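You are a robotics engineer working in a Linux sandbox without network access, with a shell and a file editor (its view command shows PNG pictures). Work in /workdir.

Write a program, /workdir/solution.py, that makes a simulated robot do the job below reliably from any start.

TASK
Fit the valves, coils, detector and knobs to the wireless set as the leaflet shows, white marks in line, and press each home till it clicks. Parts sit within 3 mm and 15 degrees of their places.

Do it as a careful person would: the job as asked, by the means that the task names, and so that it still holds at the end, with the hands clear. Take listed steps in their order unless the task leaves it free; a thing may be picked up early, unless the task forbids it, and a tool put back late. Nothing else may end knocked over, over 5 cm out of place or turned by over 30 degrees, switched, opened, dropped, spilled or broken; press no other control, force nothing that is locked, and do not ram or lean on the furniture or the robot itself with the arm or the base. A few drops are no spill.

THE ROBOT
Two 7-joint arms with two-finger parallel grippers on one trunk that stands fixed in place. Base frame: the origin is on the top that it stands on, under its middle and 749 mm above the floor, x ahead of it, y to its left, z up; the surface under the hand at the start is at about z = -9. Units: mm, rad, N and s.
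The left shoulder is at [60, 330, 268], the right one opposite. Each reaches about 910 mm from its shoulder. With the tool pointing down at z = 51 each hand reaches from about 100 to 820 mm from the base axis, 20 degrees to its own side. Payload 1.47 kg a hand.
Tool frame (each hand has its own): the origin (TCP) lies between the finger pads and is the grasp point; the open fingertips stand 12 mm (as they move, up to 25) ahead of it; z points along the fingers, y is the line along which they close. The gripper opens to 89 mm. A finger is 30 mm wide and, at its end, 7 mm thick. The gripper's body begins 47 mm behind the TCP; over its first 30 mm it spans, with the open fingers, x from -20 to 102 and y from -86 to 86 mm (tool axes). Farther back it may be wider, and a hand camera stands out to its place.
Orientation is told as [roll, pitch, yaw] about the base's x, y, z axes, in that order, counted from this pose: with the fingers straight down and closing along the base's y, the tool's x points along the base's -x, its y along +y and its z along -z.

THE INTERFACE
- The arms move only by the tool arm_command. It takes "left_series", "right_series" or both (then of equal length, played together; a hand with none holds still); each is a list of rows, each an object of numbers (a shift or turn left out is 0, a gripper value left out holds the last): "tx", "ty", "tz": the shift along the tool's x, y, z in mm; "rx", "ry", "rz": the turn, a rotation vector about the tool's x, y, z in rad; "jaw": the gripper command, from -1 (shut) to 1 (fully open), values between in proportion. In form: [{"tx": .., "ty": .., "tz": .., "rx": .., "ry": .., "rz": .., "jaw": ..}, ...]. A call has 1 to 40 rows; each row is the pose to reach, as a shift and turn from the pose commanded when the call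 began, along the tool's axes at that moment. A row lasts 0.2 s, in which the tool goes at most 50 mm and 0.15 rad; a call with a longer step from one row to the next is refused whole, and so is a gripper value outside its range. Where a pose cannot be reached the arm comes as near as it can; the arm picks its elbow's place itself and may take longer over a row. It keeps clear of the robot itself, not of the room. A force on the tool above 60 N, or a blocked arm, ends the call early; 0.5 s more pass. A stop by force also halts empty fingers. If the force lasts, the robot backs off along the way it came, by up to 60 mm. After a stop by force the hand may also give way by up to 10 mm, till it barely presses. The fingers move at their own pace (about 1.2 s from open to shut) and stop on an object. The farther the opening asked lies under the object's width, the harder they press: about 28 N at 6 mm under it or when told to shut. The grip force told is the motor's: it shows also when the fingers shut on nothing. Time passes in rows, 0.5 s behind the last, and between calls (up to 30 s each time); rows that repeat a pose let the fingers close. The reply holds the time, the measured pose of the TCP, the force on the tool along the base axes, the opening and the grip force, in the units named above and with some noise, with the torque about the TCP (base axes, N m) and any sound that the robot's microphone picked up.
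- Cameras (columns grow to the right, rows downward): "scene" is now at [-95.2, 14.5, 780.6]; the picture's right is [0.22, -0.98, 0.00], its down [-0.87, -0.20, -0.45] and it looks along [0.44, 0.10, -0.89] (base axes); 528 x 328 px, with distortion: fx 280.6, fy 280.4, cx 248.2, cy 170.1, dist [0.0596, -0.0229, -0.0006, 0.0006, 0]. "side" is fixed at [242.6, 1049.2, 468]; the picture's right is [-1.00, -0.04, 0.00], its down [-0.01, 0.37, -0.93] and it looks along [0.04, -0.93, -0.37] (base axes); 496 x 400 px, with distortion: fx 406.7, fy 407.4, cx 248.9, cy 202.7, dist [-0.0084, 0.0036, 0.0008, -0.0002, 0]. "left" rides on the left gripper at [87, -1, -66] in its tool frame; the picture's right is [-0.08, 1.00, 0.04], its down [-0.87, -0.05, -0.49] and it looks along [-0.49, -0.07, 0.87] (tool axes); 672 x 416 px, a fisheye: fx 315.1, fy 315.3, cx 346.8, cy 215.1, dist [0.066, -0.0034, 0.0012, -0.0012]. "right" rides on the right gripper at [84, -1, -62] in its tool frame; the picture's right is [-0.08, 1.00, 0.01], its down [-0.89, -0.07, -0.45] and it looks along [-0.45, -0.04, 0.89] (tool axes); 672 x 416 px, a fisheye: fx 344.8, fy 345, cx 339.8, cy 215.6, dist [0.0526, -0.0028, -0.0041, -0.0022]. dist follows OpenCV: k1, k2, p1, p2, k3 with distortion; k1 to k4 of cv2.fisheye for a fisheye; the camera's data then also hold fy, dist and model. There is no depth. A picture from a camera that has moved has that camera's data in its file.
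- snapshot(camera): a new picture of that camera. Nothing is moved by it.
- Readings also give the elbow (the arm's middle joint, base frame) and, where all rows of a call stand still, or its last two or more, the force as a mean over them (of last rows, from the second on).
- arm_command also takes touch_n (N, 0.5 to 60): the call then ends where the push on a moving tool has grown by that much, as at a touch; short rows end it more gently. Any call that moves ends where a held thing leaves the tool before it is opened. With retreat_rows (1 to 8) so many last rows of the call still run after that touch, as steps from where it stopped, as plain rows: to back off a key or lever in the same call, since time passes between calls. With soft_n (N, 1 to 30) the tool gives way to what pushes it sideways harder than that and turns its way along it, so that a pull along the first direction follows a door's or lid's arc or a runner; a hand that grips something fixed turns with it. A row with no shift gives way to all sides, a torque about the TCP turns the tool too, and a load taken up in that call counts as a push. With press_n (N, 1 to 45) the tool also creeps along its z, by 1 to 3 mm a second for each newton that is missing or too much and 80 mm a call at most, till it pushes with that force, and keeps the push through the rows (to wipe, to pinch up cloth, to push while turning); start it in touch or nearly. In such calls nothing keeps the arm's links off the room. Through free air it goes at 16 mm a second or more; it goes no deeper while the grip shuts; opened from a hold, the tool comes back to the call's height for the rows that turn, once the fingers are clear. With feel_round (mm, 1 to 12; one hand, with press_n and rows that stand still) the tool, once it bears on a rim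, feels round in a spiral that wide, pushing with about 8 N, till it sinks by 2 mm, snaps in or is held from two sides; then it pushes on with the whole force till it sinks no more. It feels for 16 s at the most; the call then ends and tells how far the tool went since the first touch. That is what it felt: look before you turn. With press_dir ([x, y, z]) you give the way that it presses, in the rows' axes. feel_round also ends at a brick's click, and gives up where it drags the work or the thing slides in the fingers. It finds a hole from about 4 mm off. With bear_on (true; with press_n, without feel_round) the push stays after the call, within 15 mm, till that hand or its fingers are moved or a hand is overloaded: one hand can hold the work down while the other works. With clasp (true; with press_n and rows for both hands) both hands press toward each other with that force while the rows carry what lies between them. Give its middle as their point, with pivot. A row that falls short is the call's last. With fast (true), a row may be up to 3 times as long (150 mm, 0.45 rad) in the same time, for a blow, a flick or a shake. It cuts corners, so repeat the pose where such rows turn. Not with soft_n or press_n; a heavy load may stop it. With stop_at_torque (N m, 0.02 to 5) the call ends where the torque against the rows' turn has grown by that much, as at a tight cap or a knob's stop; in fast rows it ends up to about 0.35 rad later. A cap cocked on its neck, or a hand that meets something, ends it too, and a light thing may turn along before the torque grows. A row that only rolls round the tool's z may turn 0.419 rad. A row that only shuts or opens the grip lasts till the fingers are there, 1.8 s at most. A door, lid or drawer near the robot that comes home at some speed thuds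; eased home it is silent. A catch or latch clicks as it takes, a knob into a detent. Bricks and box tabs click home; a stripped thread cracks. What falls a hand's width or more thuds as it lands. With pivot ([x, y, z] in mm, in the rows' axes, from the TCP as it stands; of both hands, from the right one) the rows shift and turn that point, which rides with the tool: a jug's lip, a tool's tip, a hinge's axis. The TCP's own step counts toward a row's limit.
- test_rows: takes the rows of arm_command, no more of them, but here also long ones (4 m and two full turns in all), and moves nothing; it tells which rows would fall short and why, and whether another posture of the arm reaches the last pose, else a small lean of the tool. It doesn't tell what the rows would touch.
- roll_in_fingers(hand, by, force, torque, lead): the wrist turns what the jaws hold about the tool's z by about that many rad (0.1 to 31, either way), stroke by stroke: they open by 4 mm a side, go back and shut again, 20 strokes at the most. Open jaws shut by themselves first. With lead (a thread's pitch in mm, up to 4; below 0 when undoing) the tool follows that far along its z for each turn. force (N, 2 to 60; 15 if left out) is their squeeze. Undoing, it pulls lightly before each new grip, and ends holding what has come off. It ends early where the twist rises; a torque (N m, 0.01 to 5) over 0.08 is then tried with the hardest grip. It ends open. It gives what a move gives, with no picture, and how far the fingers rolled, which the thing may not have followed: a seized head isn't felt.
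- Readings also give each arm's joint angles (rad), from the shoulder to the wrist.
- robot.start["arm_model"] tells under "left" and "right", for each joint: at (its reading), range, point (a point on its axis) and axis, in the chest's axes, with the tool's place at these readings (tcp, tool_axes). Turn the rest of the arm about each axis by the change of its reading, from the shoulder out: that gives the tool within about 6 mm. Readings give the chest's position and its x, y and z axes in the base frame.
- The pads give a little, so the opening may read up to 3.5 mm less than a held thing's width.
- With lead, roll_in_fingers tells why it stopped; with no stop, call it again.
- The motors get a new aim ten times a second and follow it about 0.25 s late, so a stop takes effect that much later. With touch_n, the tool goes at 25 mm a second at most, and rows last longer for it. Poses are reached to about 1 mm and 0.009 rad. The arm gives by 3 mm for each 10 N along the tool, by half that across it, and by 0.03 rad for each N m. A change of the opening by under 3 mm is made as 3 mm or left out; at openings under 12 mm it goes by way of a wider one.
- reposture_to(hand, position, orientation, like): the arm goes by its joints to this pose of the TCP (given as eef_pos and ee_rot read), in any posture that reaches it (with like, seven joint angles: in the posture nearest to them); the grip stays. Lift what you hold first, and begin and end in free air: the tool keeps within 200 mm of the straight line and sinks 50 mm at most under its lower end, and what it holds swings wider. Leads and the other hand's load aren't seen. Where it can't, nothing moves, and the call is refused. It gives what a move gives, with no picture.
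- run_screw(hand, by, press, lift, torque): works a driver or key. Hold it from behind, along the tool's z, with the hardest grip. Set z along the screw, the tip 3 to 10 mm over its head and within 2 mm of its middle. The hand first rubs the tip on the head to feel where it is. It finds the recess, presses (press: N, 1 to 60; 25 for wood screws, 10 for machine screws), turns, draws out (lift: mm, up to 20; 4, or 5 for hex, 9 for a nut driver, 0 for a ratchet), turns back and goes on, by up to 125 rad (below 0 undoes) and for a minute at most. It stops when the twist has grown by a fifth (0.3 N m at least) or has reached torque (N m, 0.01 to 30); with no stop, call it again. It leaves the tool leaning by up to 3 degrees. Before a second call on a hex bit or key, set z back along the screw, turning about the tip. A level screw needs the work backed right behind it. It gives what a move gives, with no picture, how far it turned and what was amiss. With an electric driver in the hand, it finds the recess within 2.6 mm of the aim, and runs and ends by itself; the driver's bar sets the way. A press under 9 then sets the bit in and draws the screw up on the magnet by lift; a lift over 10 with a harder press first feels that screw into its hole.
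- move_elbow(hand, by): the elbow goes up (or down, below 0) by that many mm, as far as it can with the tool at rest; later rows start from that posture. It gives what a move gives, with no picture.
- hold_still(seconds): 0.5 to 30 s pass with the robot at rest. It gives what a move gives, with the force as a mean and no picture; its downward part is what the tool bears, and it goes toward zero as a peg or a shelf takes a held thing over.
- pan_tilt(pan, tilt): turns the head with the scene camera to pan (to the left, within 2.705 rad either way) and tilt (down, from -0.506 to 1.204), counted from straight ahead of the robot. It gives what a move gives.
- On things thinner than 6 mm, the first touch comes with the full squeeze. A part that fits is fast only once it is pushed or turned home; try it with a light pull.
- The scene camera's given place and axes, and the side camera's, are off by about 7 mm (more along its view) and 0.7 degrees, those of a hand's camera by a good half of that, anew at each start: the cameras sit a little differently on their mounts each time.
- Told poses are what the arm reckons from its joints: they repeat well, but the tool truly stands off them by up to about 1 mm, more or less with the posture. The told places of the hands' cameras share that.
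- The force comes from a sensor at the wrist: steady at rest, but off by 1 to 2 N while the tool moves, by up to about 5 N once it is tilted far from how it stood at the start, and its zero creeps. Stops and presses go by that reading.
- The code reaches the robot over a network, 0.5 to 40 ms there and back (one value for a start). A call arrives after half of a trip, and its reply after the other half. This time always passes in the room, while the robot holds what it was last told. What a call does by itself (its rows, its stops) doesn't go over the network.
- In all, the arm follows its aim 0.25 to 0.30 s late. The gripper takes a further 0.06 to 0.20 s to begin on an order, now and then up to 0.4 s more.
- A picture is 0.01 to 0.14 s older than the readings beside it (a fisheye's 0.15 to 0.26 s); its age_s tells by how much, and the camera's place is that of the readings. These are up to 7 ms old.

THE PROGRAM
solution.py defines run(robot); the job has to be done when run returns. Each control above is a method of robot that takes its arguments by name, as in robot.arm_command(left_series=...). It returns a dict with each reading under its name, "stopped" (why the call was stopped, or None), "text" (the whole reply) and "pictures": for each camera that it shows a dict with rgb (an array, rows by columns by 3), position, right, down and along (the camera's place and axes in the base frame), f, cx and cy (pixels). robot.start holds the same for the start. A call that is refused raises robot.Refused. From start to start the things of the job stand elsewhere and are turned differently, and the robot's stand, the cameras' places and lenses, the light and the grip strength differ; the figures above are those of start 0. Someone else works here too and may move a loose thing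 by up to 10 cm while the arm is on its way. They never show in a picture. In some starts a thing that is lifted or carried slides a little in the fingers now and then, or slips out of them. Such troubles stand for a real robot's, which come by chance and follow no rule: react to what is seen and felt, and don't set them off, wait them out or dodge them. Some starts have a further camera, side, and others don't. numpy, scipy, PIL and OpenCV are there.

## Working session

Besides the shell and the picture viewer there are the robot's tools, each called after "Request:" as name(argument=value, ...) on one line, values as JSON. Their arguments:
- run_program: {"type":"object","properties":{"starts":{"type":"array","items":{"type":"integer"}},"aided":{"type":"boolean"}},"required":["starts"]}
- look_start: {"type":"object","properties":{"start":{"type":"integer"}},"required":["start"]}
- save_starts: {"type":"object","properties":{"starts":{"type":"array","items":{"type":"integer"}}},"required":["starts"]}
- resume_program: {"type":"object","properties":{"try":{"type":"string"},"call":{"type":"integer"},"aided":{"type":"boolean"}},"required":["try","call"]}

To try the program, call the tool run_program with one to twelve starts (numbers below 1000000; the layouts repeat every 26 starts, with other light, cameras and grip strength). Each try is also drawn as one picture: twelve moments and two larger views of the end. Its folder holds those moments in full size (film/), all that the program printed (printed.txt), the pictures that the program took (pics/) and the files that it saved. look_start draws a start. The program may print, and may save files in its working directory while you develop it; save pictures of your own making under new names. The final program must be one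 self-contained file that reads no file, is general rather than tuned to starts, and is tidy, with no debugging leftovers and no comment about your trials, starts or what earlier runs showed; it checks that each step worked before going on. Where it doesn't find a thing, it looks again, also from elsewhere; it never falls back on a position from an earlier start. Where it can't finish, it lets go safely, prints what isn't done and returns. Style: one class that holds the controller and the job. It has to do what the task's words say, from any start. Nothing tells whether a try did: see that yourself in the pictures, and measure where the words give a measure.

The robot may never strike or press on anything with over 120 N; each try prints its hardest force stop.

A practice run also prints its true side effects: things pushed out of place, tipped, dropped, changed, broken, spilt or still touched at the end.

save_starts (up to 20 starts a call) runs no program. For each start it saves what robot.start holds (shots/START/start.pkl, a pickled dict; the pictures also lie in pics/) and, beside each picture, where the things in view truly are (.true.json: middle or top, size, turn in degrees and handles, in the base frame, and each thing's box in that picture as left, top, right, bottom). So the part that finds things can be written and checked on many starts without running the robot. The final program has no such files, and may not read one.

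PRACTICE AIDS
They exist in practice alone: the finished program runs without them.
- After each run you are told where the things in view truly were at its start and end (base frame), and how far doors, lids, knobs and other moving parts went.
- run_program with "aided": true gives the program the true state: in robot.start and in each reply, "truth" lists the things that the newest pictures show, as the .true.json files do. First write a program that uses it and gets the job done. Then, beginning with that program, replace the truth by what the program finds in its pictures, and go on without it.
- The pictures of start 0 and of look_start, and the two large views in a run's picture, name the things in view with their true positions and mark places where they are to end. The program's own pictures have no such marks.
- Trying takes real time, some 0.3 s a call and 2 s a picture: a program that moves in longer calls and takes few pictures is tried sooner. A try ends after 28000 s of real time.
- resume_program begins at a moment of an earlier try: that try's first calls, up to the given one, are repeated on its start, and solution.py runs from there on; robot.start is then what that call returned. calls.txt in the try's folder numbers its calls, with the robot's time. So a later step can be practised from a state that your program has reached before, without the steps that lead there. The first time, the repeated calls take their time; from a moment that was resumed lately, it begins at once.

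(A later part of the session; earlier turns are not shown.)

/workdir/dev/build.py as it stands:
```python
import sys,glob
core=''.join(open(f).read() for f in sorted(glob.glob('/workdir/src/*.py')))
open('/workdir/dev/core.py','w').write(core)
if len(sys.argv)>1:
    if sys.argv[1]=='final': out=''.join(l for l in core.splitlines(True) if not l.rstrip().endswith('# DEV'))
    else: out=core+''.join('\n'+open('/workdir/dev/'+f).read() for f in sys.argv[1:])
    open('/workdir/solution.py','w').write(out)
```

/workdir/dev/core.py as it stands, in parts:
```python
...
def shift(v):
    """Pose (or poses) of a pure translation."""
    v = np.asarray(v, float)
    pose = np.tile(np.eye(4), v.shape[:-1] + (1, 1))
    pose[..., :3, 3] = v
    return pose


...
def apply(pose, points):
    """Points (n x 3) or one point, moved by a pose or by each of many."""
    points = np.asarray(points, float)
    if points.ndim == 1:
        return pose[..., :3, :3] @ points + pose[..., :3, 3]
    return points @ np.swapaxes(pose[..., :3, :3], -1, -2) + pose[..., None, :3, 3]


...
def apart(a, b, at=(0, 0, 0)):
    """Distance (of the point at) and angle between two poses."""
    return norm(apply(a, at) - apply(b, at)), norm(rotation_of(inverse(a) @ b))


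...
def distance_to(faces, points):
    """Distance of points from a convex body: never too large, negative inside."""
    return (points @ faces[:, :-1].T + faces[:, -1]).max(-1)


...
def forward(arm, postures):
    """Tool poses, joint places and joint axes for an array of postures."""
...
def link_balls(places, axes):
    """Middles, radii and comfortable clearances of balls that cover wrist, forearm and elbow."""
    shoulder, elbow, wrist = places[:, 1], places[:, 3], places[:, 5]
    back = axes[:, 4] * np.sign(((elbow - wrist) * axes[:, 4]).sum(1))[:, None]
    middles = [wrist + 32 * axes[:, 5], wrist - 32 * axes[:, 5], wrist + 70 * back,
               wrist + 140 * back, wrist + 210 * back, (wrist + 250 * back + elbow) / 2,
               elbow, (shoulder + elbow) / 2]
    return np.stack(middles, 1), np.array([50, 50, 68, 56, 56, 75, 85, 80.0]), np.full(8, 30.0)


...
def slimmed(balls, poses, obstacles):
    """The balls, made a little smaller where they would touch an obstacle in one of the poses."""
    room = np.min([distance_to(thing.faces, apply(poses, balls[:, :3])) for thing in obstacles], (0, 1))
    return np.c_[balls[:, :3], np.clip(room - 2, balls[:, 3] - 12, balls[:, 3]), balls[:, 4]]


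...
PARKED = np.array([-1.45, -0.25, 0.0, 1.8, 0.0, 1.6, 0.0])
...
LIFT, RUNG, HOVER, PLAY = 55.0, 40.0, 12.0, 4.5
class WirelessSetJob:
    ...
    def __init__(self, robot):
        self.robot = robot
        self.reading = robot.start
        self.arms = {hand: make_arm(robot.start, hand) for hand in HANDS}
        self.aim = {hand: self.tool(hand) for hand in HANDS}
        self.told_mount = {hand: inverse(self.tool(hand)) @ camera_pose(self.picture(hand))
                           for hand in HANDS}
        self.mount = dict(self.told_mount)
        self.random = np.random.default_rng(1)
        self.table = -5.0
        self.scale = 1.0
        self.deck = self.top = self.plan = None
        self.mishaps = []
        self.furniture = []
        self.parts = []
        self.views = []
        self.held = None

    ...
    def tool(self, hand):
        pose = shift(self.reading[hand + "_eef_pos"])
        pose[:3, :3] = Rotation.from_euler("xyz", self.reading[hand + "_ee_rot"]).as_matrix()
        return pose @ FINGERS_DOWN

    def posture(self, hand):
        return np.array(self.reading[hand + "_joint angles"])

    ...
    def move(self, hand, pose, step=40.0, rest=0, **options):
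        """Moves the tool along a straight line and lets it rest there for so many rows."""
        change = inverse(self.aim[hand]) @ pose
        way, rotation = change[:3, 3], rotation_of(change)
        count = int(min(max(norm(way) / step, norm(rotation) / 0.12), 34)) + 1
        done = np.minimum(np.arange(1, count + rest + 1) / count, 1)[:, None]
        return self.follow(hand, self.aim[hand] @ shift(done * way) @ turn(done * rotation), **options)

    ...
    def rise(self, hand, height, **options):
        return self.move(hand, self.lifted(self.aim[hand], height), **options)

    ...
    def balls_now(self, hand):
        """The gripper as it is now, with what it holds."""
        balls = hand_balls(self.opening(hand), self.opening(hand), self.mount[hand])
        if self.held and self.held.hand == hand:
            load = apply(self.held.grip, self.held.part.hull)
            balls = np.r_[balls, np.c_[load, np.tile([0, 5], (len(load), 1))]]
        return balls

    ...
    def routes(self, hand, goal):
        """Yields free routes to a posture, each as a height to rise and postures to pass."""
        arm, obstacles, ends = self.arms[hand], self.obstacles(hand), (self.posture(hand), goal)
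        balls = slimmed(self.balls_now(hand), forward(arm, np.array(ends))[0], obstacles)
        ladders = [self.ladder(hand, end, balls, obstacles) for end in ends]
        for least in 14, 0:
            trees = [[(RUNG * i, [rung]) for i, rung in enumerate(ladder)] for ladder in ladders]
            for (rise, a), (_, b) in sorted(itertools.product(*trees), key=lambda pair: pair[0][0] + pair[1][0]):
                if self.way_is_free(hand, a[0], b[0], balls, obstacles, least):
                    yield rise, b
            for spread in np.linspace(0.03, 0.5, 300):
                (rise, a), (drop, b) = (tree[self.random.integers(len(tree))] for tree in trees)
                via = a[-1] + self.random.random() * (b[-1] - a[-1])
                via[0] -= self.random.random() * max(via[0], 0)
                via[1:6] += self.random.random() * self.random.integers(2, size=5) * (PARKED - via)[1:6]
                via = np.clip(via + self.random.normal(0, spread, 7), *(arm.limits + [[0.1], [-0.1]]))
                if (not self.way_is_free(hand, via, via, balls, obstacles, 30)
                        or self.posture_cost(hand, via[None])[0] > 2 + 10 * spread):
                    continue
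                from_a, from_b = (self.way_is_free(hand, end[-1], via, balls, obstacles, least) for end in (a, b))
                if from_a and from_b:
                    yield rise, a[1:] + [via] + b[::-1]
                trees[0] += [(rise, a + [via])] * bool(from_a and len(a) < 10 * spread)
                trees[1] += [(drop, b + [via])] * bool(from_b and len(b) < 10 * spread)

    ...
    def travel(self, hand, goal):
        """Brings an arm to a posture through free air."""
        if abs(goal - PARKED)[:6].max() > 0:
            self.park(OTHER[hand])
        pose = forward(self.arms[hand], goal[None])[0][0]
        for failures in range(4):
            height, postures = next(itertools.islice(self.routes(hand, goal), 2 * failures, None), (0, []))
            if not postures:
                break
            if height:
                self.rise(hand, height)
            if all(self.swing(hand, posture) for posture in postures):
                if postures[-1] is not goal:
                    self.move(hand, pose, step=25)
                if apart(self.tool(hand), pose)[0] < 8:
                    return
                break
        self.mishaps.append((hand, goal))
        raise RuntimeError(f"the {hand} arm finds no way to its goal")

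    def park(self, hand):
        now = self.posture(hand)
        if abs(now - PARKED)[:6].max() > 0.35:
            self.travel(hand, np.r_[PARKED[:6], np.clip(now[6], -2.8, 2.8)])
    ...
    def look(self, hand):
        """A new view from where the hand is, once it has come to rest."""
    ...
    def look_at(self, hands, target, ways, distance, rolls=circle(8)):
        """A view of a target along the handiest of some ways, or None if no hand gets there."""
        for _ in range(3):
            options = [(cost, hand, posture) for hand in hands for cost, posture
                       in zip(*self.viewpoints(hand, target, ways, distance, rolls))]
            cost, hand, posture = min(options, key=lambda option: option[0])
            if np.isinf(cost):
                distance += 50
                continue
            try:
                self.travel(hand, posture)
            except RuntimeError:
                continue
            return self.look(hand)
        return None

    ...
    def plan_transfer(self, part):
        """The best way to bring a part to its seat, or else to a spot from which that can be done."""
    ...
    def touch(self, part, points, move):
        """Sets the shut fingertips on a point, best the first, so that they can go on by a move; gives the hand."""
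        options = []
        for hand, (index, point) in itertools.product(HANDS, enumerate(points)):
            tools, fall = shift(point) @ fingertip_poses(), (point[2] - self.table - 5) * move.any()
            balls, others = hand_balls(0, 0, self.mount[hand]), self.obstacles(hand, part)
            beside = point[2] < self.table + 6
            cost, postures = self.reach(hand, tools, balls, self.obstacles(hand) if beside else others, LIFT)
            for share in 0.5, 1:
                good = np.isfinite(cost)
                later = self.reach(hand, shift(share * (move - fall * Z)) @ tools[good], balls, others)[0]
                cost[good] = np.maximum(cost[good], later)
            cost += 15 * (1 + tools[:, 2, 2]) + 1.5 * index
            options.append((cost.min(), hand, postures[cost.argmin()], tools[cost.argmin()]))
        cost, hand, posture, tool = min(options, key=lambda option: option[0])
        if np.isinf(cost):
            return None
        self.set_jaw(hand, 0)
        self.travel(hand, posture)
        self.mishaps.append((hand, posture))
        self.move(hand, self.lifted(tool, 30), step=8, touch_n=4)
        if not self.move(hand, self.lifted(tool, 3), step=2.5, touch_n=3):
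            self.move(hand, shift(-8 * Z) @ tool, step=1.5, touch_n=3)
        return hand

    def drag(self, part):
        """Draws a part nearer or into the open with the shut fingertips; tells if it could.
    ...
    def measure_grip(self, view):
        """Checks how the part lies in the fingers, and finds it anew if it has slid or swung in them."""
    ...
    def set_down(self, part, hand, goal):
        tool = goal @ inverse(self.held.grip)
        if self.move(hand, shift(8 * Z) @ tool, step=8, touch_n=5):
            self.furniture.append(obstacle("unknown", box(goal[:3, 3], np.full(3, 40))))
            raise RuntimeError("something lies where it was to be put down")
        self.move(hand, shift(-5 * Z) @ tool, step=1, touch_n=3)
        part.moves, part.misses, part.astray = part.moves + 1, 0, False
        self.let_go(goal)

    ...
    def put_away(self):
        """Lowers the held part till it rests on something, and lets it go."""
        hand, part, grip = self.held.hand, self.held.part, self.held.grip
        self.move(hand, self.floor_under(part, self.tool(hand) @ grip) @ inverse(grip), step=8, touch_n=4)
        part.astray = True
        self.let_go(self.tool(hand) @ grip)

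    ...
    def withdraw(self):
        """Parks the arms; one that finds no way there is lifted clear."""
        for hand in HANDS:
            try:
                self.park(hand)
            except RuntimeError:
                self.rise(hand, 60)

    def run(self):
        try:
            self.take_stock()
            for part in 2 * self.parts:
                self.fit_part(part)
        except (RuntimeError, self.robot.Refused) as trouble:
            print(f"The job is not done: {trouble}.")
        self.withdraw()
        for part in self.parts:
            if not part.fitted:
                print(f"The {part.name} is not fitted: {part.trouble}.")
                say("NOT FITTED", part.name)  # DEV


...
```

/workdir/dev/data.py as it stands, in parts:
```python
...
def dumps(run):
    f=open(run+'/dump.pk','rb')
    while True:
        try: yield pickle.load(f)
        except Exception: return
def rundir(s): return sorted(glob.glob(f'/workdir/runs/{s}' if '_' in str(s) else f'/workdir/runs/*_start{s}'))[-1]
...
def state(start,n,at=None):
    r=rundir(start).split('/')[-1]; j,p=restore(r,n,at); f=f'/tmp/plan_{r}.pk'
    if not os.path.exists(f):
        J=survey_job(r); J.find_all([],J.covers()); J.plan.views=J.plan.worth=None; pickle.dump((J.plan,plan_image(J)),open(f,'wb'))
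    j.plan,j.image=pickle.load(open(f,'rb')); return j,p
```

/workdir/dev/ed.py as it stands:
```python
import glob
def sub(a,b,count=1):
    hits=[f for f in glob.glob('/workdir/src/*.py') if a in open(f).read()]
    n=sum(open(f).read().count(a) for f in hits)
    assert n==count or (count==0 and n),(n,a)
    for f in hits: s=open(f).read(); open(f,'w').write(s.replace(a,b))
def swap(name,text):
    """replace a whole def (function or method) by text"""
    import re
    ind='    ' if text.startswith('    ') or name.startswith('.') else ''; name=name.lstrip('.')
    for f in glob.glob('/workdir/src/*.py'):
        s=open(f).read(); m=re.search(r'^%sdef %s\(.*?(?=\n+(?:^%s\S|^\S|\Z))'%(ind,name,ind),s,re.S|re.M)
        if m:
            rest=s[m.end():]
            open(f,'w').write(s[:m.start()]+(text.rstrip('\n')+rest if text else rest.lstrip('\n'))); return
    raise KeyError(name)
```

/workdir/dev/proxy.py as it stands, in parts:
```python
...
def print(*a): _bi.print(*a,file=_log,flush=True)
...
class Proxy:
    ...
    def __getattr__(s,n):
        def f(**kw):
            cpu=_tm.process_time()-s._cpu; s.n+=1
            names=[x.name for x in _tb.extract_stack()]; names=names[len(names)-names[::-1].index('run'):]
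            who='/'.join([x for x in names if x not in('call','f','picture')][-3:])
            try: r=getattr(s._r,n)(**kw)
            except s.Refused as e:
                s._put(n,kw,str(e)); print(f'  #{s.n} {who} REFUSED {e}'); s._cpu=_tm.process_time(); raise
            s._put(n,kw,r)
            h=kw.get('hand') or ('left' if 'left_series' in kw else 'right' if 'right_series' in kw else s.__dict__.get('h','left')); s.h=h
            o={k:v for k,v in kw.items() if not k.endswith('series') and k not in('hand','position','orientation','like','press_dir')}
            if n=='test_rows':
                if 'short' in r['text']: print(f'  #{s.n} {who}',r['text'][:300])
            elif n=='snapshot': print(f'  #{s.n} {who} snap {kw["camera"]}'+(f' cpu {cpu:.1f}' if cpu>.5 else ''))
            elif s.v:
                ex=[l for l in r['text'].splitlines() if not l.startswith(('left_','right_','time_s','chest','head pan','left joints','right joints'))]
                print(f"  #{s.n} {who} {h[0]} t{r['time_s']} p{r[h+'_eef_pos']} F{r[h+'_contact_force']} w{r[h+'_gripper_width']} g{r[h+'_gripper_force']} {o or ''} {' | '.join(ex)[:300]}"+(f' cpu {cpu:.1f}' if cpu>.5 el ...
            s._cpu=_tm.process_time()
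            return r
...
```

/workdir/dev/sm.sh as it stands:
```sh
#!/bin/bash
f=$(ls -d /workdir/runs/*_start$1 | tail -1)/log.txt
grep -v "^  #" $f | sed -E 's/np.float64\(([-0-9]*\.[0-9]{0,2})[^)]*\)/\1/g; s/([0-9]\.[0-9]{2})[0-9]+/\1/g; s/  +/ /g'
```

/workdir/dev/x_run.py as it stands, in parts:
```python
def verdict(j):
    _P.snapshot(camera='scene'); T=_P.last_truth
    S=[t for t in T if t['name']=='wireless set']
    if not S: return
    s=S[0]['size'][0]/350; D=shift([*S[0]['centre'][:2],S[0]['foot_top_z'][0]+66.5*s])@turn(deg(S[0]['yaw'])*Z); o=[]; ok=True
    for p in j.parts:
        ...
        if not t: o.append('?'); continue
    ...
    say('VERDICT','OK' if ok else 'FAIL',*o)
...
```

```bash
cd /workdir/dev; cat > tmp.py <<'E'
from ed import *
swap('slimmed','''def slimmed(thing, middles, radii):
    """An obstacle, made so much smaller that it touches none of some balls."""
    room = (distance_to(thing.faces, middles) - radii).min()
    return Record(**{**vars(thing), "faces": thing.faces + (0, 0, 0, max(2 - room, 0))})
''')
sub('''        arm, obstacles, ends = self.arms[hand], self.obstacles(hand), (self.posture(hand), goal)
        balls = slimmed(self.balls_now(hand), forward(arm, np.array(ends))[0], obstacles)
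''','''        arm, balls, ends = self.arms[hand], self.balls_now(hand), (self.posture(hand), goal)
        tools, *joints = forward(arm, np.array(ends))
        obstacles = [slimmed(thing, apply(tools, balls[:, :3]), balls[:, 3]) for thing in self.obstacles(hand)]
        obstacles = [thing if thing.name == hand else slimmed(thing, *link_balls(*joints)[:2]) for thing in obstacles]
''')
sub("np.array([50, 50, 68, 56, 56, 75, 85, 80.0])","np.array([54, 54, 72, 66, 66, 75, 85, 80.0])")
sub("@ tools[good], balls, others)[0]","@ tools[good], balls, others, LIFT)[0]")
sub('''        if self.move(hand, shift(8 * Z) @ tool, step=8, touch_n=5):
            self.furniture''','''        if self.move(hand, shift(8 * Z) @ tool, step=8, touch_n=5):
            self.measure_grip(self.look(hand))
            self.furniture''')
sub('''                if apart(self.tool(hand), pose)[0] < 8:
                    return
                break
        self.mishaps.append((hand, goal))
''','''                if apart(self.tool(hand), pose)[0] < 8:
                    self.dead_ends = 0
                    return
                break
        self.mishaps.append((hand, goal))
        self.dead_ends += 1
        if self.dead_ends > 20:
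            raise TimeoutError(f"the {hand} arm is stuck")
''')
sub("        self.mishaps = []\n","        self.dead_ends = 0\n        self.mishaps = []\n")
sub('''            except RuntimeError:
                self.rise(hand, 60)''','''            except (RuntimeError, TimeoutError):
                self.rise(hand, 60)''')
sub('''        """Parks the arms; one that finds no way there is lifted clear."""
''','''        """Lets go and parks the arms; one that finds no way there is lifted clear."""
        if self.held:
            self.put_away()
''')
sub('''        except (RuntimeError, self.robot.Refused) as trouble:
            print(f"The job''','''        except (RuntimeError, TimeoutError, ValueError, self.robot.Refused) as trouble:
            print(f"The job''')
E
python3 tmp.py; python3 build.py proxy.py x_run.py; cat > tmp.py <<'E'
from data import *
j,p=state('023_start268',475); t=time.time()
print(next(j.routes('left',PARKED),None),time.time()-t)
for run,k in ('023_start268',7),('023_start270',9),('023_start296',9),('021_start244',9),('023_start270',8),('023_start277',5):
    n=[d[1] for d in dumps(rundir(run)) if d[0]=='keep' and d[2]==k][0]
    j,p=state(run,n); j.travel=j.set_jaw=j.move=j.rise=lambda *a,**k:None; print(run,p.name)
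    for k in range(6):
        pl=j.plan_transfer(p); print('  ',pl.cost,pl.taking,apply(p.pose,p.middle))
        if pl.taking>11+9*p.moves and not p.missed_at.append(apply(p.pose,p.middle)) and j.drag(p): continue
        if np.isfinite(pl.cost): break
E
OMP_NUM_THREADS=1 python3 tmp.py; cat troute.py
```

```text
(40.0, [array([-1.45, -0.25,  0.  ,  1.8 ,  0.  ,  1.6 ,  0.  ])]) 1.1827523708343506
023_start268 yellow valve
   inf inf [90.81 -4.72 13.07]
drag yellow valve [  20. -149.    0.] [-0.72  0.35 -0.6 ]
   6.980005414726366 0.1037987541358895 [ 110.7  -153.4    13.07]
023_start270 blue valve
   inf inf [ 915.59 -236.24   12.21]
drag blue valve [-17.  25.   0.] [ 0.46 -0.06 -0.89]
   14.350600993235354 6.586877040333798 [ 898.63 -211.5    12.21]
023_start296 blue valve
   inf inf [ 913.74 -236.53   12.3 ]
rake blue valve [  0. -40.   0.] [ 0.48 -0.08 -0.87]
   inf inf [ 914.24 -276.53   12.3 ]
drag blue valve [-17.  25.   0.] [ 0.48 -0.08 -0.87]
   15.211254458950672 6.01724665690686 [ 897.26 -251.8    12.3 ]
021_start244 blue valve
   inf inf [ 917.05 -242.18   11.19]
drag blue valve [-17.  25.   0.] [ 0.51 -0.04 -0.86]
   14.768114218380697 6.9642810200578324 [ 900.15 -217.39   11.19]
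023_start270 green valve
   inf inf [878.43  97.53  12.22]
drag green valve [-220.   12.    0.] [ 0.45 -0.05 -0.89]
   8.37941140261812 0.10263199472604677 [658.75 109.48  12.22]
023_start277 orange coil
   inf inf [121.91 -39.46   5.53]
drag orange coil [-23. -20.   0.] [-0.    0.01 -1.  ]
   inf inf [ 99.28 -59.15   5.53]
drag orange coil [-18. -24.   0.] [-0.    0.01 -1.  ]
   inf inf [ 80.92 -82.87   5.53]
drag orange coil [ 13. -99.   0.] [-0.    0.01 -1.  ]
   8.78380824981286 5.7878578662060445 [  93.57 -182.07    5.53]
from data import *
def one(s):
    j,p=state('017_start%d'%s,400); rng=np.random.default_rng(0); o=[]; t0=time.time(); hops=[]
    for h in HANDS:
        Q=[]
        for p in j.parts:
            if p.pose is None or p.fitted: continue
            (c,),(q,)=j.grip_costs(h,p,p.pose[None],p.grips.poses[::3],LIFT); g=np.flatnonzero(c<9)
            Q+=list(q[rng.choice(g,2)]) if len(g) else []
        for k in range(10 if len(Q)>1 else 0):
            a,b=(Q[i] for i in rng.choice(len(Q),2,replace=False)); j.reading[h+'_joint angles']=a; j.reading[h+'_gripper_width']=45
            r=next(j.routes(h,b),None); o.append(r is not None); hops+=[len(r[1])] if r else []
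    return s,sum(o),len(o),round(np.mean(hops),1),round(time.time()-t0)
if __name__=='__main__':
    print(Pool(2).map(one,[199,201,188,195]))
    j,p=state('017_start199',407); pl=j.plan_transfer(p); t=time.time()
    print([(r and len(r[1])) for r in (next(j.routes(pl.hand,pl.over_part),None) for k in range(8))],time.time()-t)
```

```bash
cd /workdir/dev; python3 - <<'E'
s=open('proxy.py').read()
s=s.replace("cpu=_tm.process_time()-s._cpu; s.n+=1\n","cpu=_tm.process_time()-s._cpu; s.n+=1; assert s.n<1800 and _tm.process_time()<600,'too long'\n")
open('proxy.py','w').write(s)
E
python3 build.py proxy.py x_run.py; OMP_NUM_THREADS=1 timeout 500 python3 troute.py
```

```text
[(199, 20, 20, np.float64(1.5), 7), (201, 20, 20, np.float64(1.0), 2), (188, 20, 20, np.float64(1.1), 2), (195, 20, 20, np.float64(1.9), 6)]
[3, 3, 4, 4, 3, 3, 4, 3] 5.340048551559448
```

Request:
run_program(starts=[286,287,288,289,290,291,293,294,295,297,298,331], aided=true)

```text
start 286: the program ran to its end; ended at 1144 s after 753 calls; force stops 0; side effects: none; picture: runs/024_start286/film.png
truly, at the start (base frame, mm): wireless set middle [314.0, 73.0, 33.0], turned -101.0 degrees; green valve middle [153.0, 79.0, 8.0], turned 49.0 degrees; red valve middle [84.0, -190.0, 8.0], turned 84.0 degrees; blue valve middle [145.0, -61.0, 8.0], turned -45.0 degrees; yellow valve middle [452.0, -44.0, 8.0], turned -52.0 degrees; orange coil middle [396.0, 391.0, 0.0], turned -48.0 degrees; purple coil middle [224.0, 428.0, 0.0], turned -3.0 degrees; crystal detector middle [611.0, 448.0, 0.0], turned 75.0 degrees; tuning knob middle [603.0, 256.0, 3.0], turned -5.0 degrees; small knob middle [149.0, 255.0, 3.0], turned 75.0 degrees; tuning knob middle [509.0, 388.0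, 3.0], turned 139.0 degrees; leaflet middle [607.0, 16.0, 114.0], turned -102.0 degrees; coil block middle [387.0, 308.0, 1.0], turned -105.0 degrees; valve block middle [277.0, -207.0, -3.0], turned -104.0 degrees
truly, at the end (base frame, mm): wireless set middle [314.0, 73.0, 33.0], turned -101.0 degrees; green valve middle [345.0, -3.0, 101.0], turned -100.0 degrees; red valve middle [368.0, 120.0, 101.0], turned -100.0 degrees; blue valve middle [333.0, -65.0, 101.0], turned -100.0 degrees; yellow valve middle [356.0, 59.0, 101.0], turned -100.0 degrees; orange coil middle [381.0, 189.0, 102.0], turned -101.0 degrees; purple coil middle [301.0, 204.0, 96.0], turned -101.0 degrees; crystal detector middle [288.0, 135.0, 83.0], turned -100.0 degrees; tuning knob middle [252.0, -50.0, 72.0], turned -100.0 degrees; small knob middle [263.0, 8.0, 72.0], turned -24.0 degrees; tuning knob middle [273.0, 66.0, 72.0], turned -101.0 degrees
VERDICT OK 1/0 1/1 1 2 2 2 1/1 1/1 1/1 1/1
real 1660 cpu 174

start 287: the program ran to its end; ended at 1194 s after 814 calls; force stops 0; side effects: none; picture: runs/024_start287/film.png
truly, at the start (base frame, mm): wireless set middle [315.0, 96.0, 39.0], turned -80.0 degrees; green valve middle [550.0, -212.0, 13.0], turned 116.0 degrees; red valve middle [396.0, -318.0, 13.0], turned 145.0 degrees; blue valve middle [276.0, -245.0, 19.0], turned 165.0 degrees; yellow valve middle [210.0, -150.0, 13.0], turned -131.0 degrees; orange coil middle [400.0, 382.0, 5.0], turned -43.0 degrees; purple coil middle [477.0, 440.0, 5.0], turned -162.0 degrees; crystal detector middle [254.0, 486.0, 5.0], turned 84.0 degrees; tuning knob middle [59.0, 202.0, 8.0], turned -75.0 degrees; small knob middle [90.0, 475.0,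 8.0], turned 89.0 degrees; tuning knob middle [323.0, 491.0, 8.0], turned -157.0 degrees; leaflet middle [575.0, 143.0, 127.0], turned -85.0 degrees; coil block middle [266.0, 354.0, 6.0], turned -77.0 degrees; valve block middle [358.0, -190.0, 2.0], turned -81.0 degrees
truly, at the end (base frame, mm): wireless set middle [315.0, 96.0, 39.0], turned -80.0 degrees; green valve middle [371.0, 36.0, 107.0], turned -80.0 degrees; red valve middle [347.0, 160.0, 107.0], turned -80.0 degrees; blue valve middle [383.0, -26.0, 107.0], turned -80.0 degrees; yellow valve middle [360.0, 98.0, 107.0], turned -80.0 degrees; orange coil middle [336.0, 230.0, 108.0], turned -80.0 degrees; purple coil middle [256.0, 215.0, 102.0], turned -80.0 degrees; crystal detector middle [268.0, 146.0, 89.0], turned -80.0 degrees; tuning knob middle [300.0, -41.0, 78.0], turned -80.0 degrees; small knob middle [290.0, 17.0, 78.0], turned 10.0 degrees; tuning knob middle [279.0, 75.0, 78.0], turned -80.0 degrees
TROUBLE tuning knob the fingers missed it
VERDICT OK 1/0 1/0 1 2 2 2 2/0 1/0 1/0 1/0
real 1691 cpu 177

start 288: the program ran to its end; ended at 1042 s after 713 calls; force stops 0; side effects: none; picture: runs/024_start288/film.png
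truly, at the start (base frame, mm): wireless set middle [296.0, 174.0, 37.0], turned -80.0 degrees; green valve middle [454.0, 137.0, 14.0], turned -75.0 degrees; red valve middle [111.0, -65.0, 14.0], turned 164.0 degrees; blue valve middle [184.0, -194.0, 14.0], turned 159.0 degrees; yellow valve middle [511.0, -150.0, 14.0], turned 21.0 degrees; orange coil middle [400.0, 385.0, 6.0], turned -158.0 degrees; purple coil middle [436.0, 561.0, 6.0], turned 111.0 degrees; crystal detector middle [207.0, 601.0, 6.0], turned -169.0 degrees; tuning knob middle [94.0, 494.0, 9.0], turned -108.0 degrees; small knob middle [151.0, 194.0, 9.0], turned -4.0 degrees; tuning knob middle [281.0, 514.0, 9.0], turned 51.0 degrees; leaflet middle [581.0, 243.0, 137.0], turned -78.0 degrees; valve block middle [358.0, -139.0, 3.0], turned -65.0 degrees
truly, at the end (base frame, mm): wireless set middle [296.0, 174.0, 37.0], turned -80.0 degrees; green valve middle [349.0, 117.0, 101.0], turned -80.0 degrees; red valve middle [328.0, 234.0, 101.0], turned -80.0 degrees; blue valve middle [359.0, 59.0, 101.0], turned -80.0 degrees; yellow valve middle [338.0, 175.0, 102.0], turned -81.0 degrees; orange coil middle [317.0, 299.0, 102.0], turned -80.0 degrees; purple coil middle [241.0, 285.0, 96.0], turned -80.0 degrees; crystal detector middle [253.0, 220.0, 85.0], turned -80.0 degrees; tuning knob middle [282.0, 45.0, 74.0], turned -80.0 degrees; small knob middle [272.0, 100.0, 74.0], turned 0.0 degrees; tuning knob middle [263.0, 154.0, 74.0], turned -80.0 degrees
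drag orange coil [-39. 216.   0.] [ 0. -0. -1.]
drag orange coil [ -4. 220.   0.] [-0.29 -0.17 -0.94]
VERDICT OK 1/0 0/0 0 2 1 1 0/0 1/-1 0/0 0/0
real 1538 cpu 174

start 289: the program ran to its end; ended at 1100 s after 739 calls; force stops 0; side effects: none; picture: runs/024_start289/film.png
truly, at the start (base frame, mm): wireless set middle [296.0, -15.0, 39.0], turned -80.0 degrees; green valve middle [543.0, -220.0, 16.0], turned -87.0 degrees; red valve middle [231.0, -334.0, 16.0], turned 145.0 degrees; blue valve middle [429.0, -442.0, 16.0], turned -127.0 degrees; yellow valve middle [499.0, -287.0, 16.0], turned 94.0 degrees; orange coil middle [421.0, 207.0, 8.0], turned 161.0 degrees; purple coil middle [422.0, 415.0, 8.0], turned -87.0 degrees; crystal detector middle [426.0, 59.0, 8.0], turned 78.0 degrees; tuning knob middle [62.0, 84.0, 11.0], turned 99.0 degrees; small knob middle [341.0, 334.0, 11.0], turned -127.0 degrees; tuning knob middle [226.0, 351.0, 11.0], turned 177.0 degrees; coil block middle [294.0, 235.0, 38.0], turned 98.0 degrees; leaflet middle [617.0, 54.0, 127.0], turned -77.0 degrees; valve block middle [359.0, -309.0, 6.0], turned -76.0 degrees
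truly, at the end (base frame, mm): wireless set middle [296.0, -15.0, 39.0], turned -80.0 degrees; green valve middle [348.0, -72.0, 103.0], turned -81.0 degrees; red valve middle [328.0, 44.0, 103.0], turned -80.0 degrees; blue valve middle [358.0, -130.0, 103.0], turned -79.0 degrees; yellow valve middle [338.0, -13.0, 103.0], turned -81.0 degrees; orange coil middle [317.0, 109.0, 104.0], turned -79.0 degrees; purple coil middle [242.0, 96.0, 98.0], turned -80.0 degrees; crystal detector middle [253.0, 32.0, 86.0], turned 100.0 degrees; tuning knob middle [263.0, -34.0, 76.0], turned -82.0 degrees; small knob middle [272.0, -88.0, 76.0], turned 143.0 degrees; tuning knob middle [281.0, -143.0, 76.0], turned -81.0 degrees
TROUBLE purple coil the left arm stopped in row 10 (left hand): the held thing left the tool; the commanded po
VERDICT OK 1/-2 1/-1 1 1 1 1 1/0 1/-1 1/-1 1/1
real 1588 cpu 169

start 290: the program ran to its end; ended at 1421 s after 943 calls; force stops 0; side effects: none; picture: runs/024_start290/film.png
truly, at the start (base frame, mm): wireless set middle [297.0, 206.0, 41.0], turned -80.0 degrees; green valve middle [147.0, -32.0, 16.0], turned 0.0 degrees; red valve middle [228.0, -27.0, 16.0], turned 132.0 degrees; blue valve middle [124.0, 65.0, 17.0], turned -140.0 degrees; yellow valve middle [204.0, -164.0, 16.0], turned -129.0 degrees; orange coil middle [80.0, 538.0, 8.0], turned -172.0 degrees; purple coil middle [186.0, 565.0, 9.0], turned -3.0 degrees; crystal detector middle [442.0, 253.0, 9.0], turned -35.0 degrees; tuning knob middle [253.0, 552.0, 12.0], turned -79.0 degrees; small knob middle [444.0, 442.0, 12.0], turned 161.0 degrees; tuning knob middle [437.0, 625.0, 12.0], turned 30.0 degrees; valve block middle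 [342.0, -91.0, 6.0], turned 101.0 degrees; leaflet middle [621.0, 240.0, 124.0], turned -78.0 degrees
truly, at the end (base frame, mm): wireless set middle [297.0, 207.0, 41.0], turned -80.0 degrees; green valve middle [352.0, 148.0, 107.0], turned -79.0 degrees; red valve middle [330.0, 269.0, 107.0], turned -80.0 degrees; blue valve middle [363.0, 88.0, 108.0], turned -79.0 degrees; yellow valve middle [341.0, 208.0, 107.0], turned -79.0 degrees; orange coil middle [318.0, 336.0, 108.0], turned -79.0 degrees; purple coil middle [240.0, 322.0, 102.0], turned -80.0 degrees; crystal detector middle [252.0, 255.0, 90.0], turned 101.0 degrees; tuning knob middle [263.0, 186.0, 79.0], turned -79.0 degrees; small knob middle [273.0, 130.0, 79.0], turned 80.0 degrees; tuning knob middle [284.0, 73.0, 79.0], turned -80.0 degrees
TROUBLE tuning knob it slipped out of the fingers
TROUBLE crystal detector it slipped out of the fingers
TROUBLE purple coil the left arm stopped (left hand): the held thing left the tool; the commanded pose is now 
VERDICT OK 1/1 2/0 1 1 1 1 0/0 1/1 0/1 1/1
real 2003 cpu 242

start 291: the program ran to its end; ended at 1044 s after 696 calls; force stops 0; side effects: none; picture: runs/024_start291/film.png
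truly, at the start (base frame, mm): wireless set middle [247.0, 51.0, 42.0], turned 78.0 degrees; green valve middle [454.0, -122.0, 15.0], turned 72.0 degrees; red valve middle [146.0, -249.0, 15.0], turned 116.0 degrees; blue valve middle [438.0, -377.0, 15.0], turned 129.0 degrees; yellow valve middle [459.0, -254.0, 15.0], turned -95.0 degrees; orange coil middle [387.0, 440.0, 7.0], turned 51.0 degrees; purple coil middle [660.0, 395.0, 7.0], turned 162.0 degrees; crystal detector middle [454.0, -7.0, 7.0], turned -171.0 degrees; tuning knob middle [467.0, 159.0, 10.0], turned -98.0 degrees; small knob middle [192.0, 294.0, 10.0], turned -4.0 degrees; tuning knob middle [562.0, 346.0, 10.0], turned 91.0 degrees; coil block middle [406.0, 300.0, 8.0], turned -101.0 degrees; leaflet middle [651.0, -52.0, 135.0], turned -96.0 degrees; valve block middle [312.0, -250.0, 4.0], turned -103.0 degrees
truly, at the end (base frame, mm): wireless set middle [247.0, 51.0, 42.0], turned 78.0 degrees; green valve middle [216.0, 133.0, 115.0], turned 78.0 degrees; red valve middle [189.0, 2.0, 114.0], turned 79.0 degrees; blue valve middle [230.0, 198.0, 114.0], turned 78.0 degrees; yellow valve middle [202.0, 67.0, 115.0], turned 78.0 degrees; orange coil middle [173.0, -71.0, 115.0], turned -102.0 degrees; purple coil middle [258.0, -88.0, 109.0], turned -102.0 degrees; crystal detector middle [273.0, -16.0, 95.0], turned -102.0 degrees; tuning knob middle [316.0, 180.0, 83.0], turned 78.0 degrees; small knob middle [303.0, 119.0, 83.0], turned -8.0 degrees; tuning knob middle [290.0, 58.0, 83.0], turned 80.0 degrees
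VERDICT OK 1/2 1/0 1 2 2 2 1/1 2/0 2/0 1/0
real 1490 cpu 170

start 293: the program ran to its end; ended at 1287 s after 802 calls; force stops 0; side effects: none; picture: runs/024_start293/film.png
truly, at the start (base frame, mm): wireless set middle [365.0, 90.0, 33.0], turned -98.0 degrees; green valve middle [411.0, -199.0, 10.0], turned 123.0 degrees; red valve middle [103.0, -114.0, 10.0], turned -70.0 degrees; blue valve middle [161.0, -5.0, 10.0], turned -37.0 degrees; yellow valve middle [231.0, -295.0, 10.0], turned -67.0 degrees; orange coil middle [294.0, 478.0, 2.0], turned 62.0 degrees; purple coil middle [652.0, 457.0, 2.0], turned 167.0 degrees; crystal detector middle [164.0, 172.0, 2.0], turned -47.0 degrees; tuning knob middle [519.0, 423.0, 5.0], turned 3.0 degrees; small knob middle [591.0, 280.0, 5.0], turned -52.0 degrees; tuning knob middle [418.0, 472.0, 5.0], turned 29.0 degrees; leaflet middle [659.0, -18.0, 130.0], turned -109.0 degrees; coil block middle [434.0, 336.0, 3.0], turned -103.0 degrees; valve block middle [294.0, -190.0, 0.0], turned -104.0 degrees
truly, at the end (base frame, mm): wireless set middle [365.0, 90.0, 33.0], turned -98.0 degrees; green valve middle [396.0, 20.0, 96.0], turned -99.0 degrees; red valve middle [413.0, 136.0, 96.0], turned -99.0 degrees; blue valve middle [388.0, -37.0, 96.0], turned -97.0 degrees; yellow valve middle [405.0, 78.0, 96.0], turned -99.0 degrees; orange coil middle [423.0, 200.0, 97.0], turned -98.0 degrees; purple coil middle [348.0, 211.0, 91.0], turned -98.0 degrees; crystal detector middle [339.0, 147.0, 79.0], turned 82.0 degrees; tuning knob middle [327.0, 82.0, 69.0], turned -97.0 degrees; small knob middle [320.0, 28.0, 69.0], turned -146.0 degrees; tuning knob middle [312.0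, -26.0, 69.0], turned -99.0 degrees
TROUBLE crystal detector the left arm finds no way to its goal
VERDICT OK 1/1 1/-1 1 1 1 2 1/-1 1/-1 1/-1 1/1
real 1847 cpu 198

start 294: the program ran to its end; ended at 1028 s after 720 calls; force stops 0; side effects: none; picture: runs/024_start294/film.png
truly, at the start (base frame, mm): wireless set middle [280.0, 203.0, 39.0], turned 87.0 degrees; green valve middle [267.0, -208.0, 13.0], turned -107.0 degrees; red valve middle [406.0, -42.0, 13.0], turned 8.0 degrees; blue valve middle [261.0, -116.0, 46.0], turned -108.0 degrees; yellow valve middle [87.0, -7.0, 13.0], turned -174.0 degrees; orange coil middle [188.0, 607.0, 4.0], turned 101.0 degrees; purple coil middle [139.0, 487.0, 4.0], turned 87.0 degrees; crystal detector middle [332.0, 570.0, 5.0], turned -91.0 degrees; tuning knob middle [402.0, 678.0, 8.0], turned 66.0 degrees; small knob middle [430.0, 349.0, 8.0], turned -23.0 degrees; tuning knob middle [410.0, 542.0, 8.0], turned 80.0 degrees; leaflet middle [581.0, 170.0, 131.0], turned -93.0 degrees; valve block middle [305.0, -88.0, 1.0], turned -100.0 degrees
truly, at the end (base frame, mm): wireless set middle [280.0, 203.0, 39.0], turned 87.0 degrees; green valve middle [238.0, 277.0, 110.0], turned 88.0 degrees; red valve middle [231.0, 146.0, 110.0], turned 88.0 degrees; blue valve middle [242.0, 342.0, 110.0], turned 86.0 degrees; yellow valve middle [234.0, 212.0, 109.0], turned 87.0 degrees; orange coil middle [227.0, 74.0, 110.0], turned -93.0 degrees; purple coil middle [311.0, 70.0, 104.0], turned -93.0 degrees; crystal detector middle [315.0, 142.0, 91.0], turned -93.0 degrees; tuning knob middle [327.0, 338.0, 79.0], turned 86.0 degrees; small knob middle [324.0, 277.0, 79.0],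 turned -30.0 degrees; tuning knob middle [321.0, 216.0, 79.0], turned 86.0 degrees
drag yellow valve [  -8. -150.    0.] [-0.34  0.   -0.94]
VERDICT OK 1/-1 1/-1 1 2 1 1 1/1 0/0 1/1 2/-1
real 1505 cpu 169

start 295: the program ran to its end; ended at 1080 s after 711 calls; force stops 0; side effects: none; picture: runs/024_start295/film.png
truly, at the start (base frame, mm): wireless set middle [311.0, 131.0, 38.0], turned -92.0 degrees; green valve middle [347.0, -306.0, 15.0], turned -180.0 degrees; red valve middle [434.0, -97.0, 15.0], turned -176.0 degrees; blue valve middle [146.0, -94.0, 15.0], turned 73.0 degrees; yellow valve middle [146.0, 12.0, 15.0], turned 148.0 degrees; orange coil middle [334.0, 519.0, 8.0], turned -109.0 degrees; purple coil middle [572.0, 451.0, 8.0], turned 86.0 degrees; crystal detector middle [194.0, 361.0, 8.0], turned 84.0 degrees; tuning knob middle [166.0, 488.0, 11.0], turned 147.0 degrees; small knob middle [428.0, 214.0, 11.0], turned -6.0 degrees; tuning knob middle [519.0, 375.0, 11.0], turned 72.0 degrees; leaflet middle [608.0, 18.0, 136.0], turned -98.0 degrees; coil block middle [347.0, 389.0, 9.0], turned -89.0 degrees; valve block middle [321.0, -156.0, 5.0], turned -92.0 degrees
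truly, at the end (base frame, mm): wireless set middle [311.0, 131.0, 38.0], turned -92.0 degrees; green valve middle [350.0, 66.0, 101.0], turned -92.0 degrees; red valve middle [353.0, 182.0, 101.0], turned -91.0 degrees; blue valve middle [348.0, 8.0, 101.0], turned -90.0 degrees; yellow valve middle [351.0, 124.0, 101.0], turned -91.0 degrees; orange coil middle [355.0, 246.0, 102.0], turned -92.0 degrees; purple coil middle [281.0, 248.0, 96.0], turned -92.0 degrees; crystal detector middle [279.0, 184.0, 84.0], turned -92.0 degrees; tuning knob middle [272.0, 11.0, 74.0], turned -91.0 degrees; small knob middle [273.0, 65.0, 74.0], turned -6.0 degrees; tuning knob middle [275.0, 119.0, 74.0], turned -91.0 degrees
drag crystal detector [-63. 211.   0.] [-0.46 -0.12 -0.88]
TROUBLE yellow valve it is no longer where it was
VERDICT OK 0/1 1/1 0 1 1 2 1/1 1/1 0/0 0/2
real 1500 cpu 170

start 297: the program ran to its end; ended at 1294 s after 872 calls; force stops 1, the hardest at 60 N; side effects: none; picture: runs/024_start297/film.png
truly, at the start (base frame, mm): wireless set middle [528.0, 36.0, 37.0], turned -107.0 degrees; green valve middle [373.0, -183.0, 14.0], turned 45.0 degrees; red valve middle [240.0, 104.0, 14.0], turned 63.0 degrees; blue valve middle [129.0, -142.0, 14.0], turned -6.0 degrees; yellow valve middle [242.0, -185.0, 14.0], turned 135.0 degrees; orange coil middle [555.0, -249.0, 7.0], turned 179.0 degrees; purple coil middle [675.0, -74.0, 7.0], turned -93.0 degrees; crystal detector middle [900.0, -369.0, 7.0], turned -44.0 degrees; tuning knob middle [749.0, -338.0, 10.0], turned -23.0 degrees; small knob middle [814.0, 69.0, 10.0], turned 99.0 degrees; tuning knob middle [764.0, -443.0, 10.0], turned 43.0 degrees; leaflet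 middle [407.0, -412.0, 134.0], turned 173.0 degrees; valve block middle [213.0, -45.0, 4.0], turned 123.0 degrees; coil block middle [730.0, -197.0, 8.0], turned 164.0 degrees
truly, at the end (base frame, mm): wireless set middle [513.0, 42.0, 37.0], turned -109.0 degrees; green valve middle [531.0, -32.0, 100.0], turned -109.0 degrees; red valve middle [569.0, 78.0, 100.0], turned -110.0 degrees; blue valve middle [512.0, -87.0, 100.0], turned -108.0 degrees; yellow valve middle [550.0, 23.0, 100.0], turned -109.0 degrees; orange coil middle [590.0, 140.0, 101.0], turned -109.0 degrees; purple coil middle [519.0, 164.0, 96.0], turned 71.0 degrees; crystal detector middle [498.0, 103.0, 84.0], turned 70.0 degrees; tuning knob middle [475.0, 41.0, 74.0], turned -109.0 degrees; small knob middle [457.0, -11.0, 74.0], turned -8.0 degrees; tuning knob middle [439.0, -62.0, 74.0], turned -109.0 degrees
drag crystal detector [-30. 147.   0.] [ 0.64  0.   -0.77]
TROUBLE crystal detector it did not find its way in
VERDICT OK 1/0 1/0 2 2 2 1 1/-1 1/0 1/0 1/1
real 1824 cpu 176

start 298: the program ran to its end; ended at 1320 s after 887 calls; force stops 0; side effects: none; picture: runs/024_start298/film.png
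truly, at the start (base frame, mm): wireless set middle [266.0, -113.0, 34.0], turned -95.0 degrees; green valve middle [378.0, -335.0, 10.0], turned -149.0 degrees; red valve middle [386.0, -175.0, 10.0], turned 146.0 degrees; blue valve middle [69.0, -158.0, 10.0], turned -44.0 degrees; yellow valve middle [347.0, -546.0, 10.0], turned -87.0 degrees; orange coil middle [548.0, 184.0, 3.0], turned 72.0 degrees; purple coil middle [411.0, 22.0, 3.0], turned -4.0 degrees; crystal detector middle [397.0, -79.0, 3.0], turned -32.0 degrees; tuning knob middle [132.0, 198.0, 6.0], turned 174.0 degrees; small knob middle [53.0, 218.0, 6.0], turned 41.0 degrees; tuning knob middle [374.0, 375.0, 6.0], turned -68.0 degrees; leaflet middle [583.0, -164.0, 122.0], turned -105.0 degrees; coil block middle [321.0, 144.0, 4.0], turned -118.0 degrees; valve block middle [258.0, -393.0, 0.0], turned -94.0 degrees
truly, at the end (base frame, mm): wireless set middle [266.0, -113.0, 34.0], turned -96.0 degrees; green valve middle [302.0, -181.0, 97.0], turned -96.0 degrees; red valve middle [313.0, -64.0, 98.0], turned -97.0 degrees; blue valve middle [295.0, -239.0, 98.0], turned -95.0 degrees; yellow valve middle [307.0, -122.0, 98.0], turned -95.0 degrees; orange coil middle [319.0, 1.0, 98.0], turned -96.0 degrees; purple coil middle [244.0, 8.0, 92.0], turned -95.0 degrees; crystal detector middle [238.0, -57.0, 81.0], turned -96.0 degrees; tuning knob middle [219.0, -231.0, 70.0], turned -96.0 degrees; small knob middle [224.0, -177.0, 70.0], turned 138.0 degrees; tuning knob middle [229.0, -122.0, 70.0], turned -97.0 degrees
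drag crystal detector [103. 109.   0.] [ 0.  0. -1.]
drag purple coil [30.  4.  0.] [-0.  0. -1.]
TROUBLE green valve its white mark is not to be seen
VERDICT OK 0/-1 2/0 1 1 1 1 1/-1 1/1 1/0 1/1
real 1791 cpu 184

start 331: the program ran to its end; ended at 1219 s after 827 calls; force stops 0; side effects: none; picture: runs/024_start331/film.png
truly, at the start (base frame, mm): wireless set middle [223.0, -38.0, 35.0], turned -104.0 degrees; green valve middle [455.0, -66.0, 12.0], turned -17.0 degrees; red valve middle [425.0, -263.0, 17.0], turned 32.0 degrees; blue valve middle [175.0, -397.0, 12.0], turned 92.0 degrees; yellow valve middle [562.0, -210.0, 12.0], turned -46.0 degrees; orange coil middle [421.0, 199.0, 5.0], turned -16.0 degrees; purple coil middle [416.0, 51.0, 5.0], turned -111.0 degrees; crystal detector middle [83.0, 221.0, 5.0], turned -5.0 degrees; tuning knob middle [410.0, 335.0, 8.0], turned -176.0 degrees; small knob middle [148.0, 304.0, 8.0], turned 72.0 degrees; tuning knob middle [304.0, 348.0, 8.0], turned 72.0 degrees; leaflet middle [597.0, 59.0, 130.0], turned -81.0 degrees; coil block middle [309.0, 235.0, 6.0], turned -53.0 degrees; valve block middle [348.0, -316.0, 2.0], turned -76.0 degrees
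truly, at the end (base frame, mm): wireless set middle [223.0, -38.0, 35.0], turned -104.0 degrees; green valve middle [248.0, -109.0, 98.0], turned -103.0 degrees; red valve middle [275.0, 3.0, 98.0], turned -103.0 degrees; blue valve middle [234.0, -165.0, 98.0], turned -103.0 degrees; yellow valve middle [261.0, -53.0, 98.0], turned -103.0 degrees; orange coil middle [290.0, 66.0, 99.0], turned -103.0 degrees; purple coil middle [218.0, 83.0, 93.0], turned -103.0 degrees; crystal detector middle [203.0, 21.0, 81.0], turned -104.0 degrees; tuning knob middle [160.0, -147.0, 71.0], turned -104.0 degrees; small knob middle [173.0, -95.0, 71.0], turned 60.0 degrees; tuning knob middle [185.0, -42.0, 71.0], turned -103.0 degrees
drag crystal detector [167. 143.   0.] [-0.63  0.31 -0.71]
VERDICT OK 1/1 1/0 1 0 1 2 1/1 1/1 1/1 1/1
real 1788 cpu 193
```

```bash
cd /workdir/dev; grep -n -E "stopped in row.*force on the tool (above|was|over)|60" ../runs/024_start297/log.txt | grep stopped | grep -v "changed by" | cut -c1-250 | head -3; ./sm.sh 297 | grep -E "^(deck|PRESS|GOAL|PLAN|probe|TROUB)" | head -60 | cut -c1-140; ls ../v ../start0/pics
```

```text
327:  #258 feel_in/move/follow r t401.7 p[485.6, 107.0, 119.1] F[-3.6, 4.0, 2.9] w37.6 g27.6 {'touch_n': 5} stops so far: 1, the hardest at 60 N | stopped in row 7 (right hand): the force on the tool passed its limit at 60 N (the readings are from af
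PLAN tuning knob right True 0.3 (0, 0.0) [ 748.57 -337.04 -1.45] [489.32 34.38 62.26]
GOAL tuning knob True 0.2 [489.32 34.38 62.26]
deck 0.87 [-0.49 -0.26 -0.01]
deck 0.83 [ 0.08 -0.55 0. ]
probe [0. 0.] 5.4
PRESS tuning knob [-1.44 -1.38 8.56] 0.09
PLAN tuning knob right True 0.9 (15, 0.2) [ 763.19 -442.59 -1.45] [457.67 -70.92 62.25]
GOAL tuning knob True 0.7 [457.67 -70.92 62.25]
deck 0.78 [0.56 0.72 0. ]
deck 0.67 [-0.14 0.04 0.01]
probe [0. 0.] 5.8
PRESS tuning knob [-1.43 -1.56 7.22] 0.71
PLAN small knob left True 1.7 (30, 0.2) [813.9 70.18 -1.45] [473.57 -17.83 62.26]
GOAL small knob True 1.5 [473.57 -17.83 62.26]
deck 0.78 [-0.76 -1.23 0.03]
deck 0.59 [-0.11 -0.36 0.04]
probe [0. 0.] 5.9
PRESS small knob [-2.07 1.86 5.76] 0.77
PLAN crystal detector right True 3.5 (35, 1.7) [ 881.23 -221.71 7. ] [508.93 95.41 73.28]
GOAL crystal detector True 1.8 [508.93 95.41 73.28]
deck 0.72 [ 0.65 0.6 -0.01]
deck 0.70 [ 0.1 -0.19 -0. ]
probe [0. 0.] 0.4
probe [-1.62 0.51] -3.9
TROUBLE crystal detector it did not find its way in
GOAL crystal detector True 1.6 [510.41 96.02 73.28]
deck 0.70 [-15.23 6.05 -0.02]
deck 0.66 [ 0.38 -0.32 0. ]
probe [0. 0.] 0.2
probe [-1.6 0.56] -0.1
probe [ 1.6 -0.56] -0.0
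probe [-0.31 1.7 ] 0.3
probe [-1.3 -1.14] 0.2
probe [1.3 1.14] 0.1
probe [ 0.31 -1.7 ] 0.1
probe [-3.21 1.12] 0.2
probe [ 3.21 -1.12] 5.6
PRESS crystal detector [-1.13 -1.34 36.98] -0.51
PLAN purple coil right True 5.4 (70, 1.5) [695.87 -74.96 7.02] [518.82 163.58 73.26]
GOAL purple coil True 3.9 [518.82 163.58 73.26]
deck 0.62 [ 0.19 -0.37 0. ]
deck 0.48 [-2.34 0.42 0.04]
probe [0. 0.] 5.3
PRESS purple coil [-1.84 -1.54 11. ] 0.45
PLAN orange coil right False 8.2 (90, 1.1) [ 553.78 -275.62 7.37] [348. 160.7 7.37]
GOAL orange coil False 7.1 [348. 160.7 7.37]
PLAN orange coil left True 3.7 (25, 2.0) [348.12 160.69 7.38] [589.81 138.88 73.26]
GOAL orange coil True 1.6 [589.81 138.88 73.26]
deck 0.87 [-0.54 0.84 0.01]
deck 0.80 [-0.16 0.07 0. ]
probe [0. 0.] -1.4
probe [ 1.61 -0.54] 6.6
PRESS orange coil [ 0.17 -0.16 9.01] 1.89
PLAN red valve left False 3.5 (40, 0.3) [207.65 126.86 12.49] [348. 188. -1.45]
GOAL red valve False 3.2 [348. 188. -1.45]
PLAN red valve right True 0.1 (0, 0.0) [348.42 188.47 -1.42] [567.89 78.78 61.33]
GOAL red valve True 0.1 [567.89 78.78 61.33]
deck 0.86 [-0.15 0.26 -0. ]
deck 0.81 [ 0.22 -0.15 -0.01]
probe [0. 0.] 4.2
../start0/pics:
000_left.json
000_left.png
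000_right.json
000_right.png
000_scene.json
000_scene.png
000_side.json
000_side.png

../v:
a0.png
b.png
```

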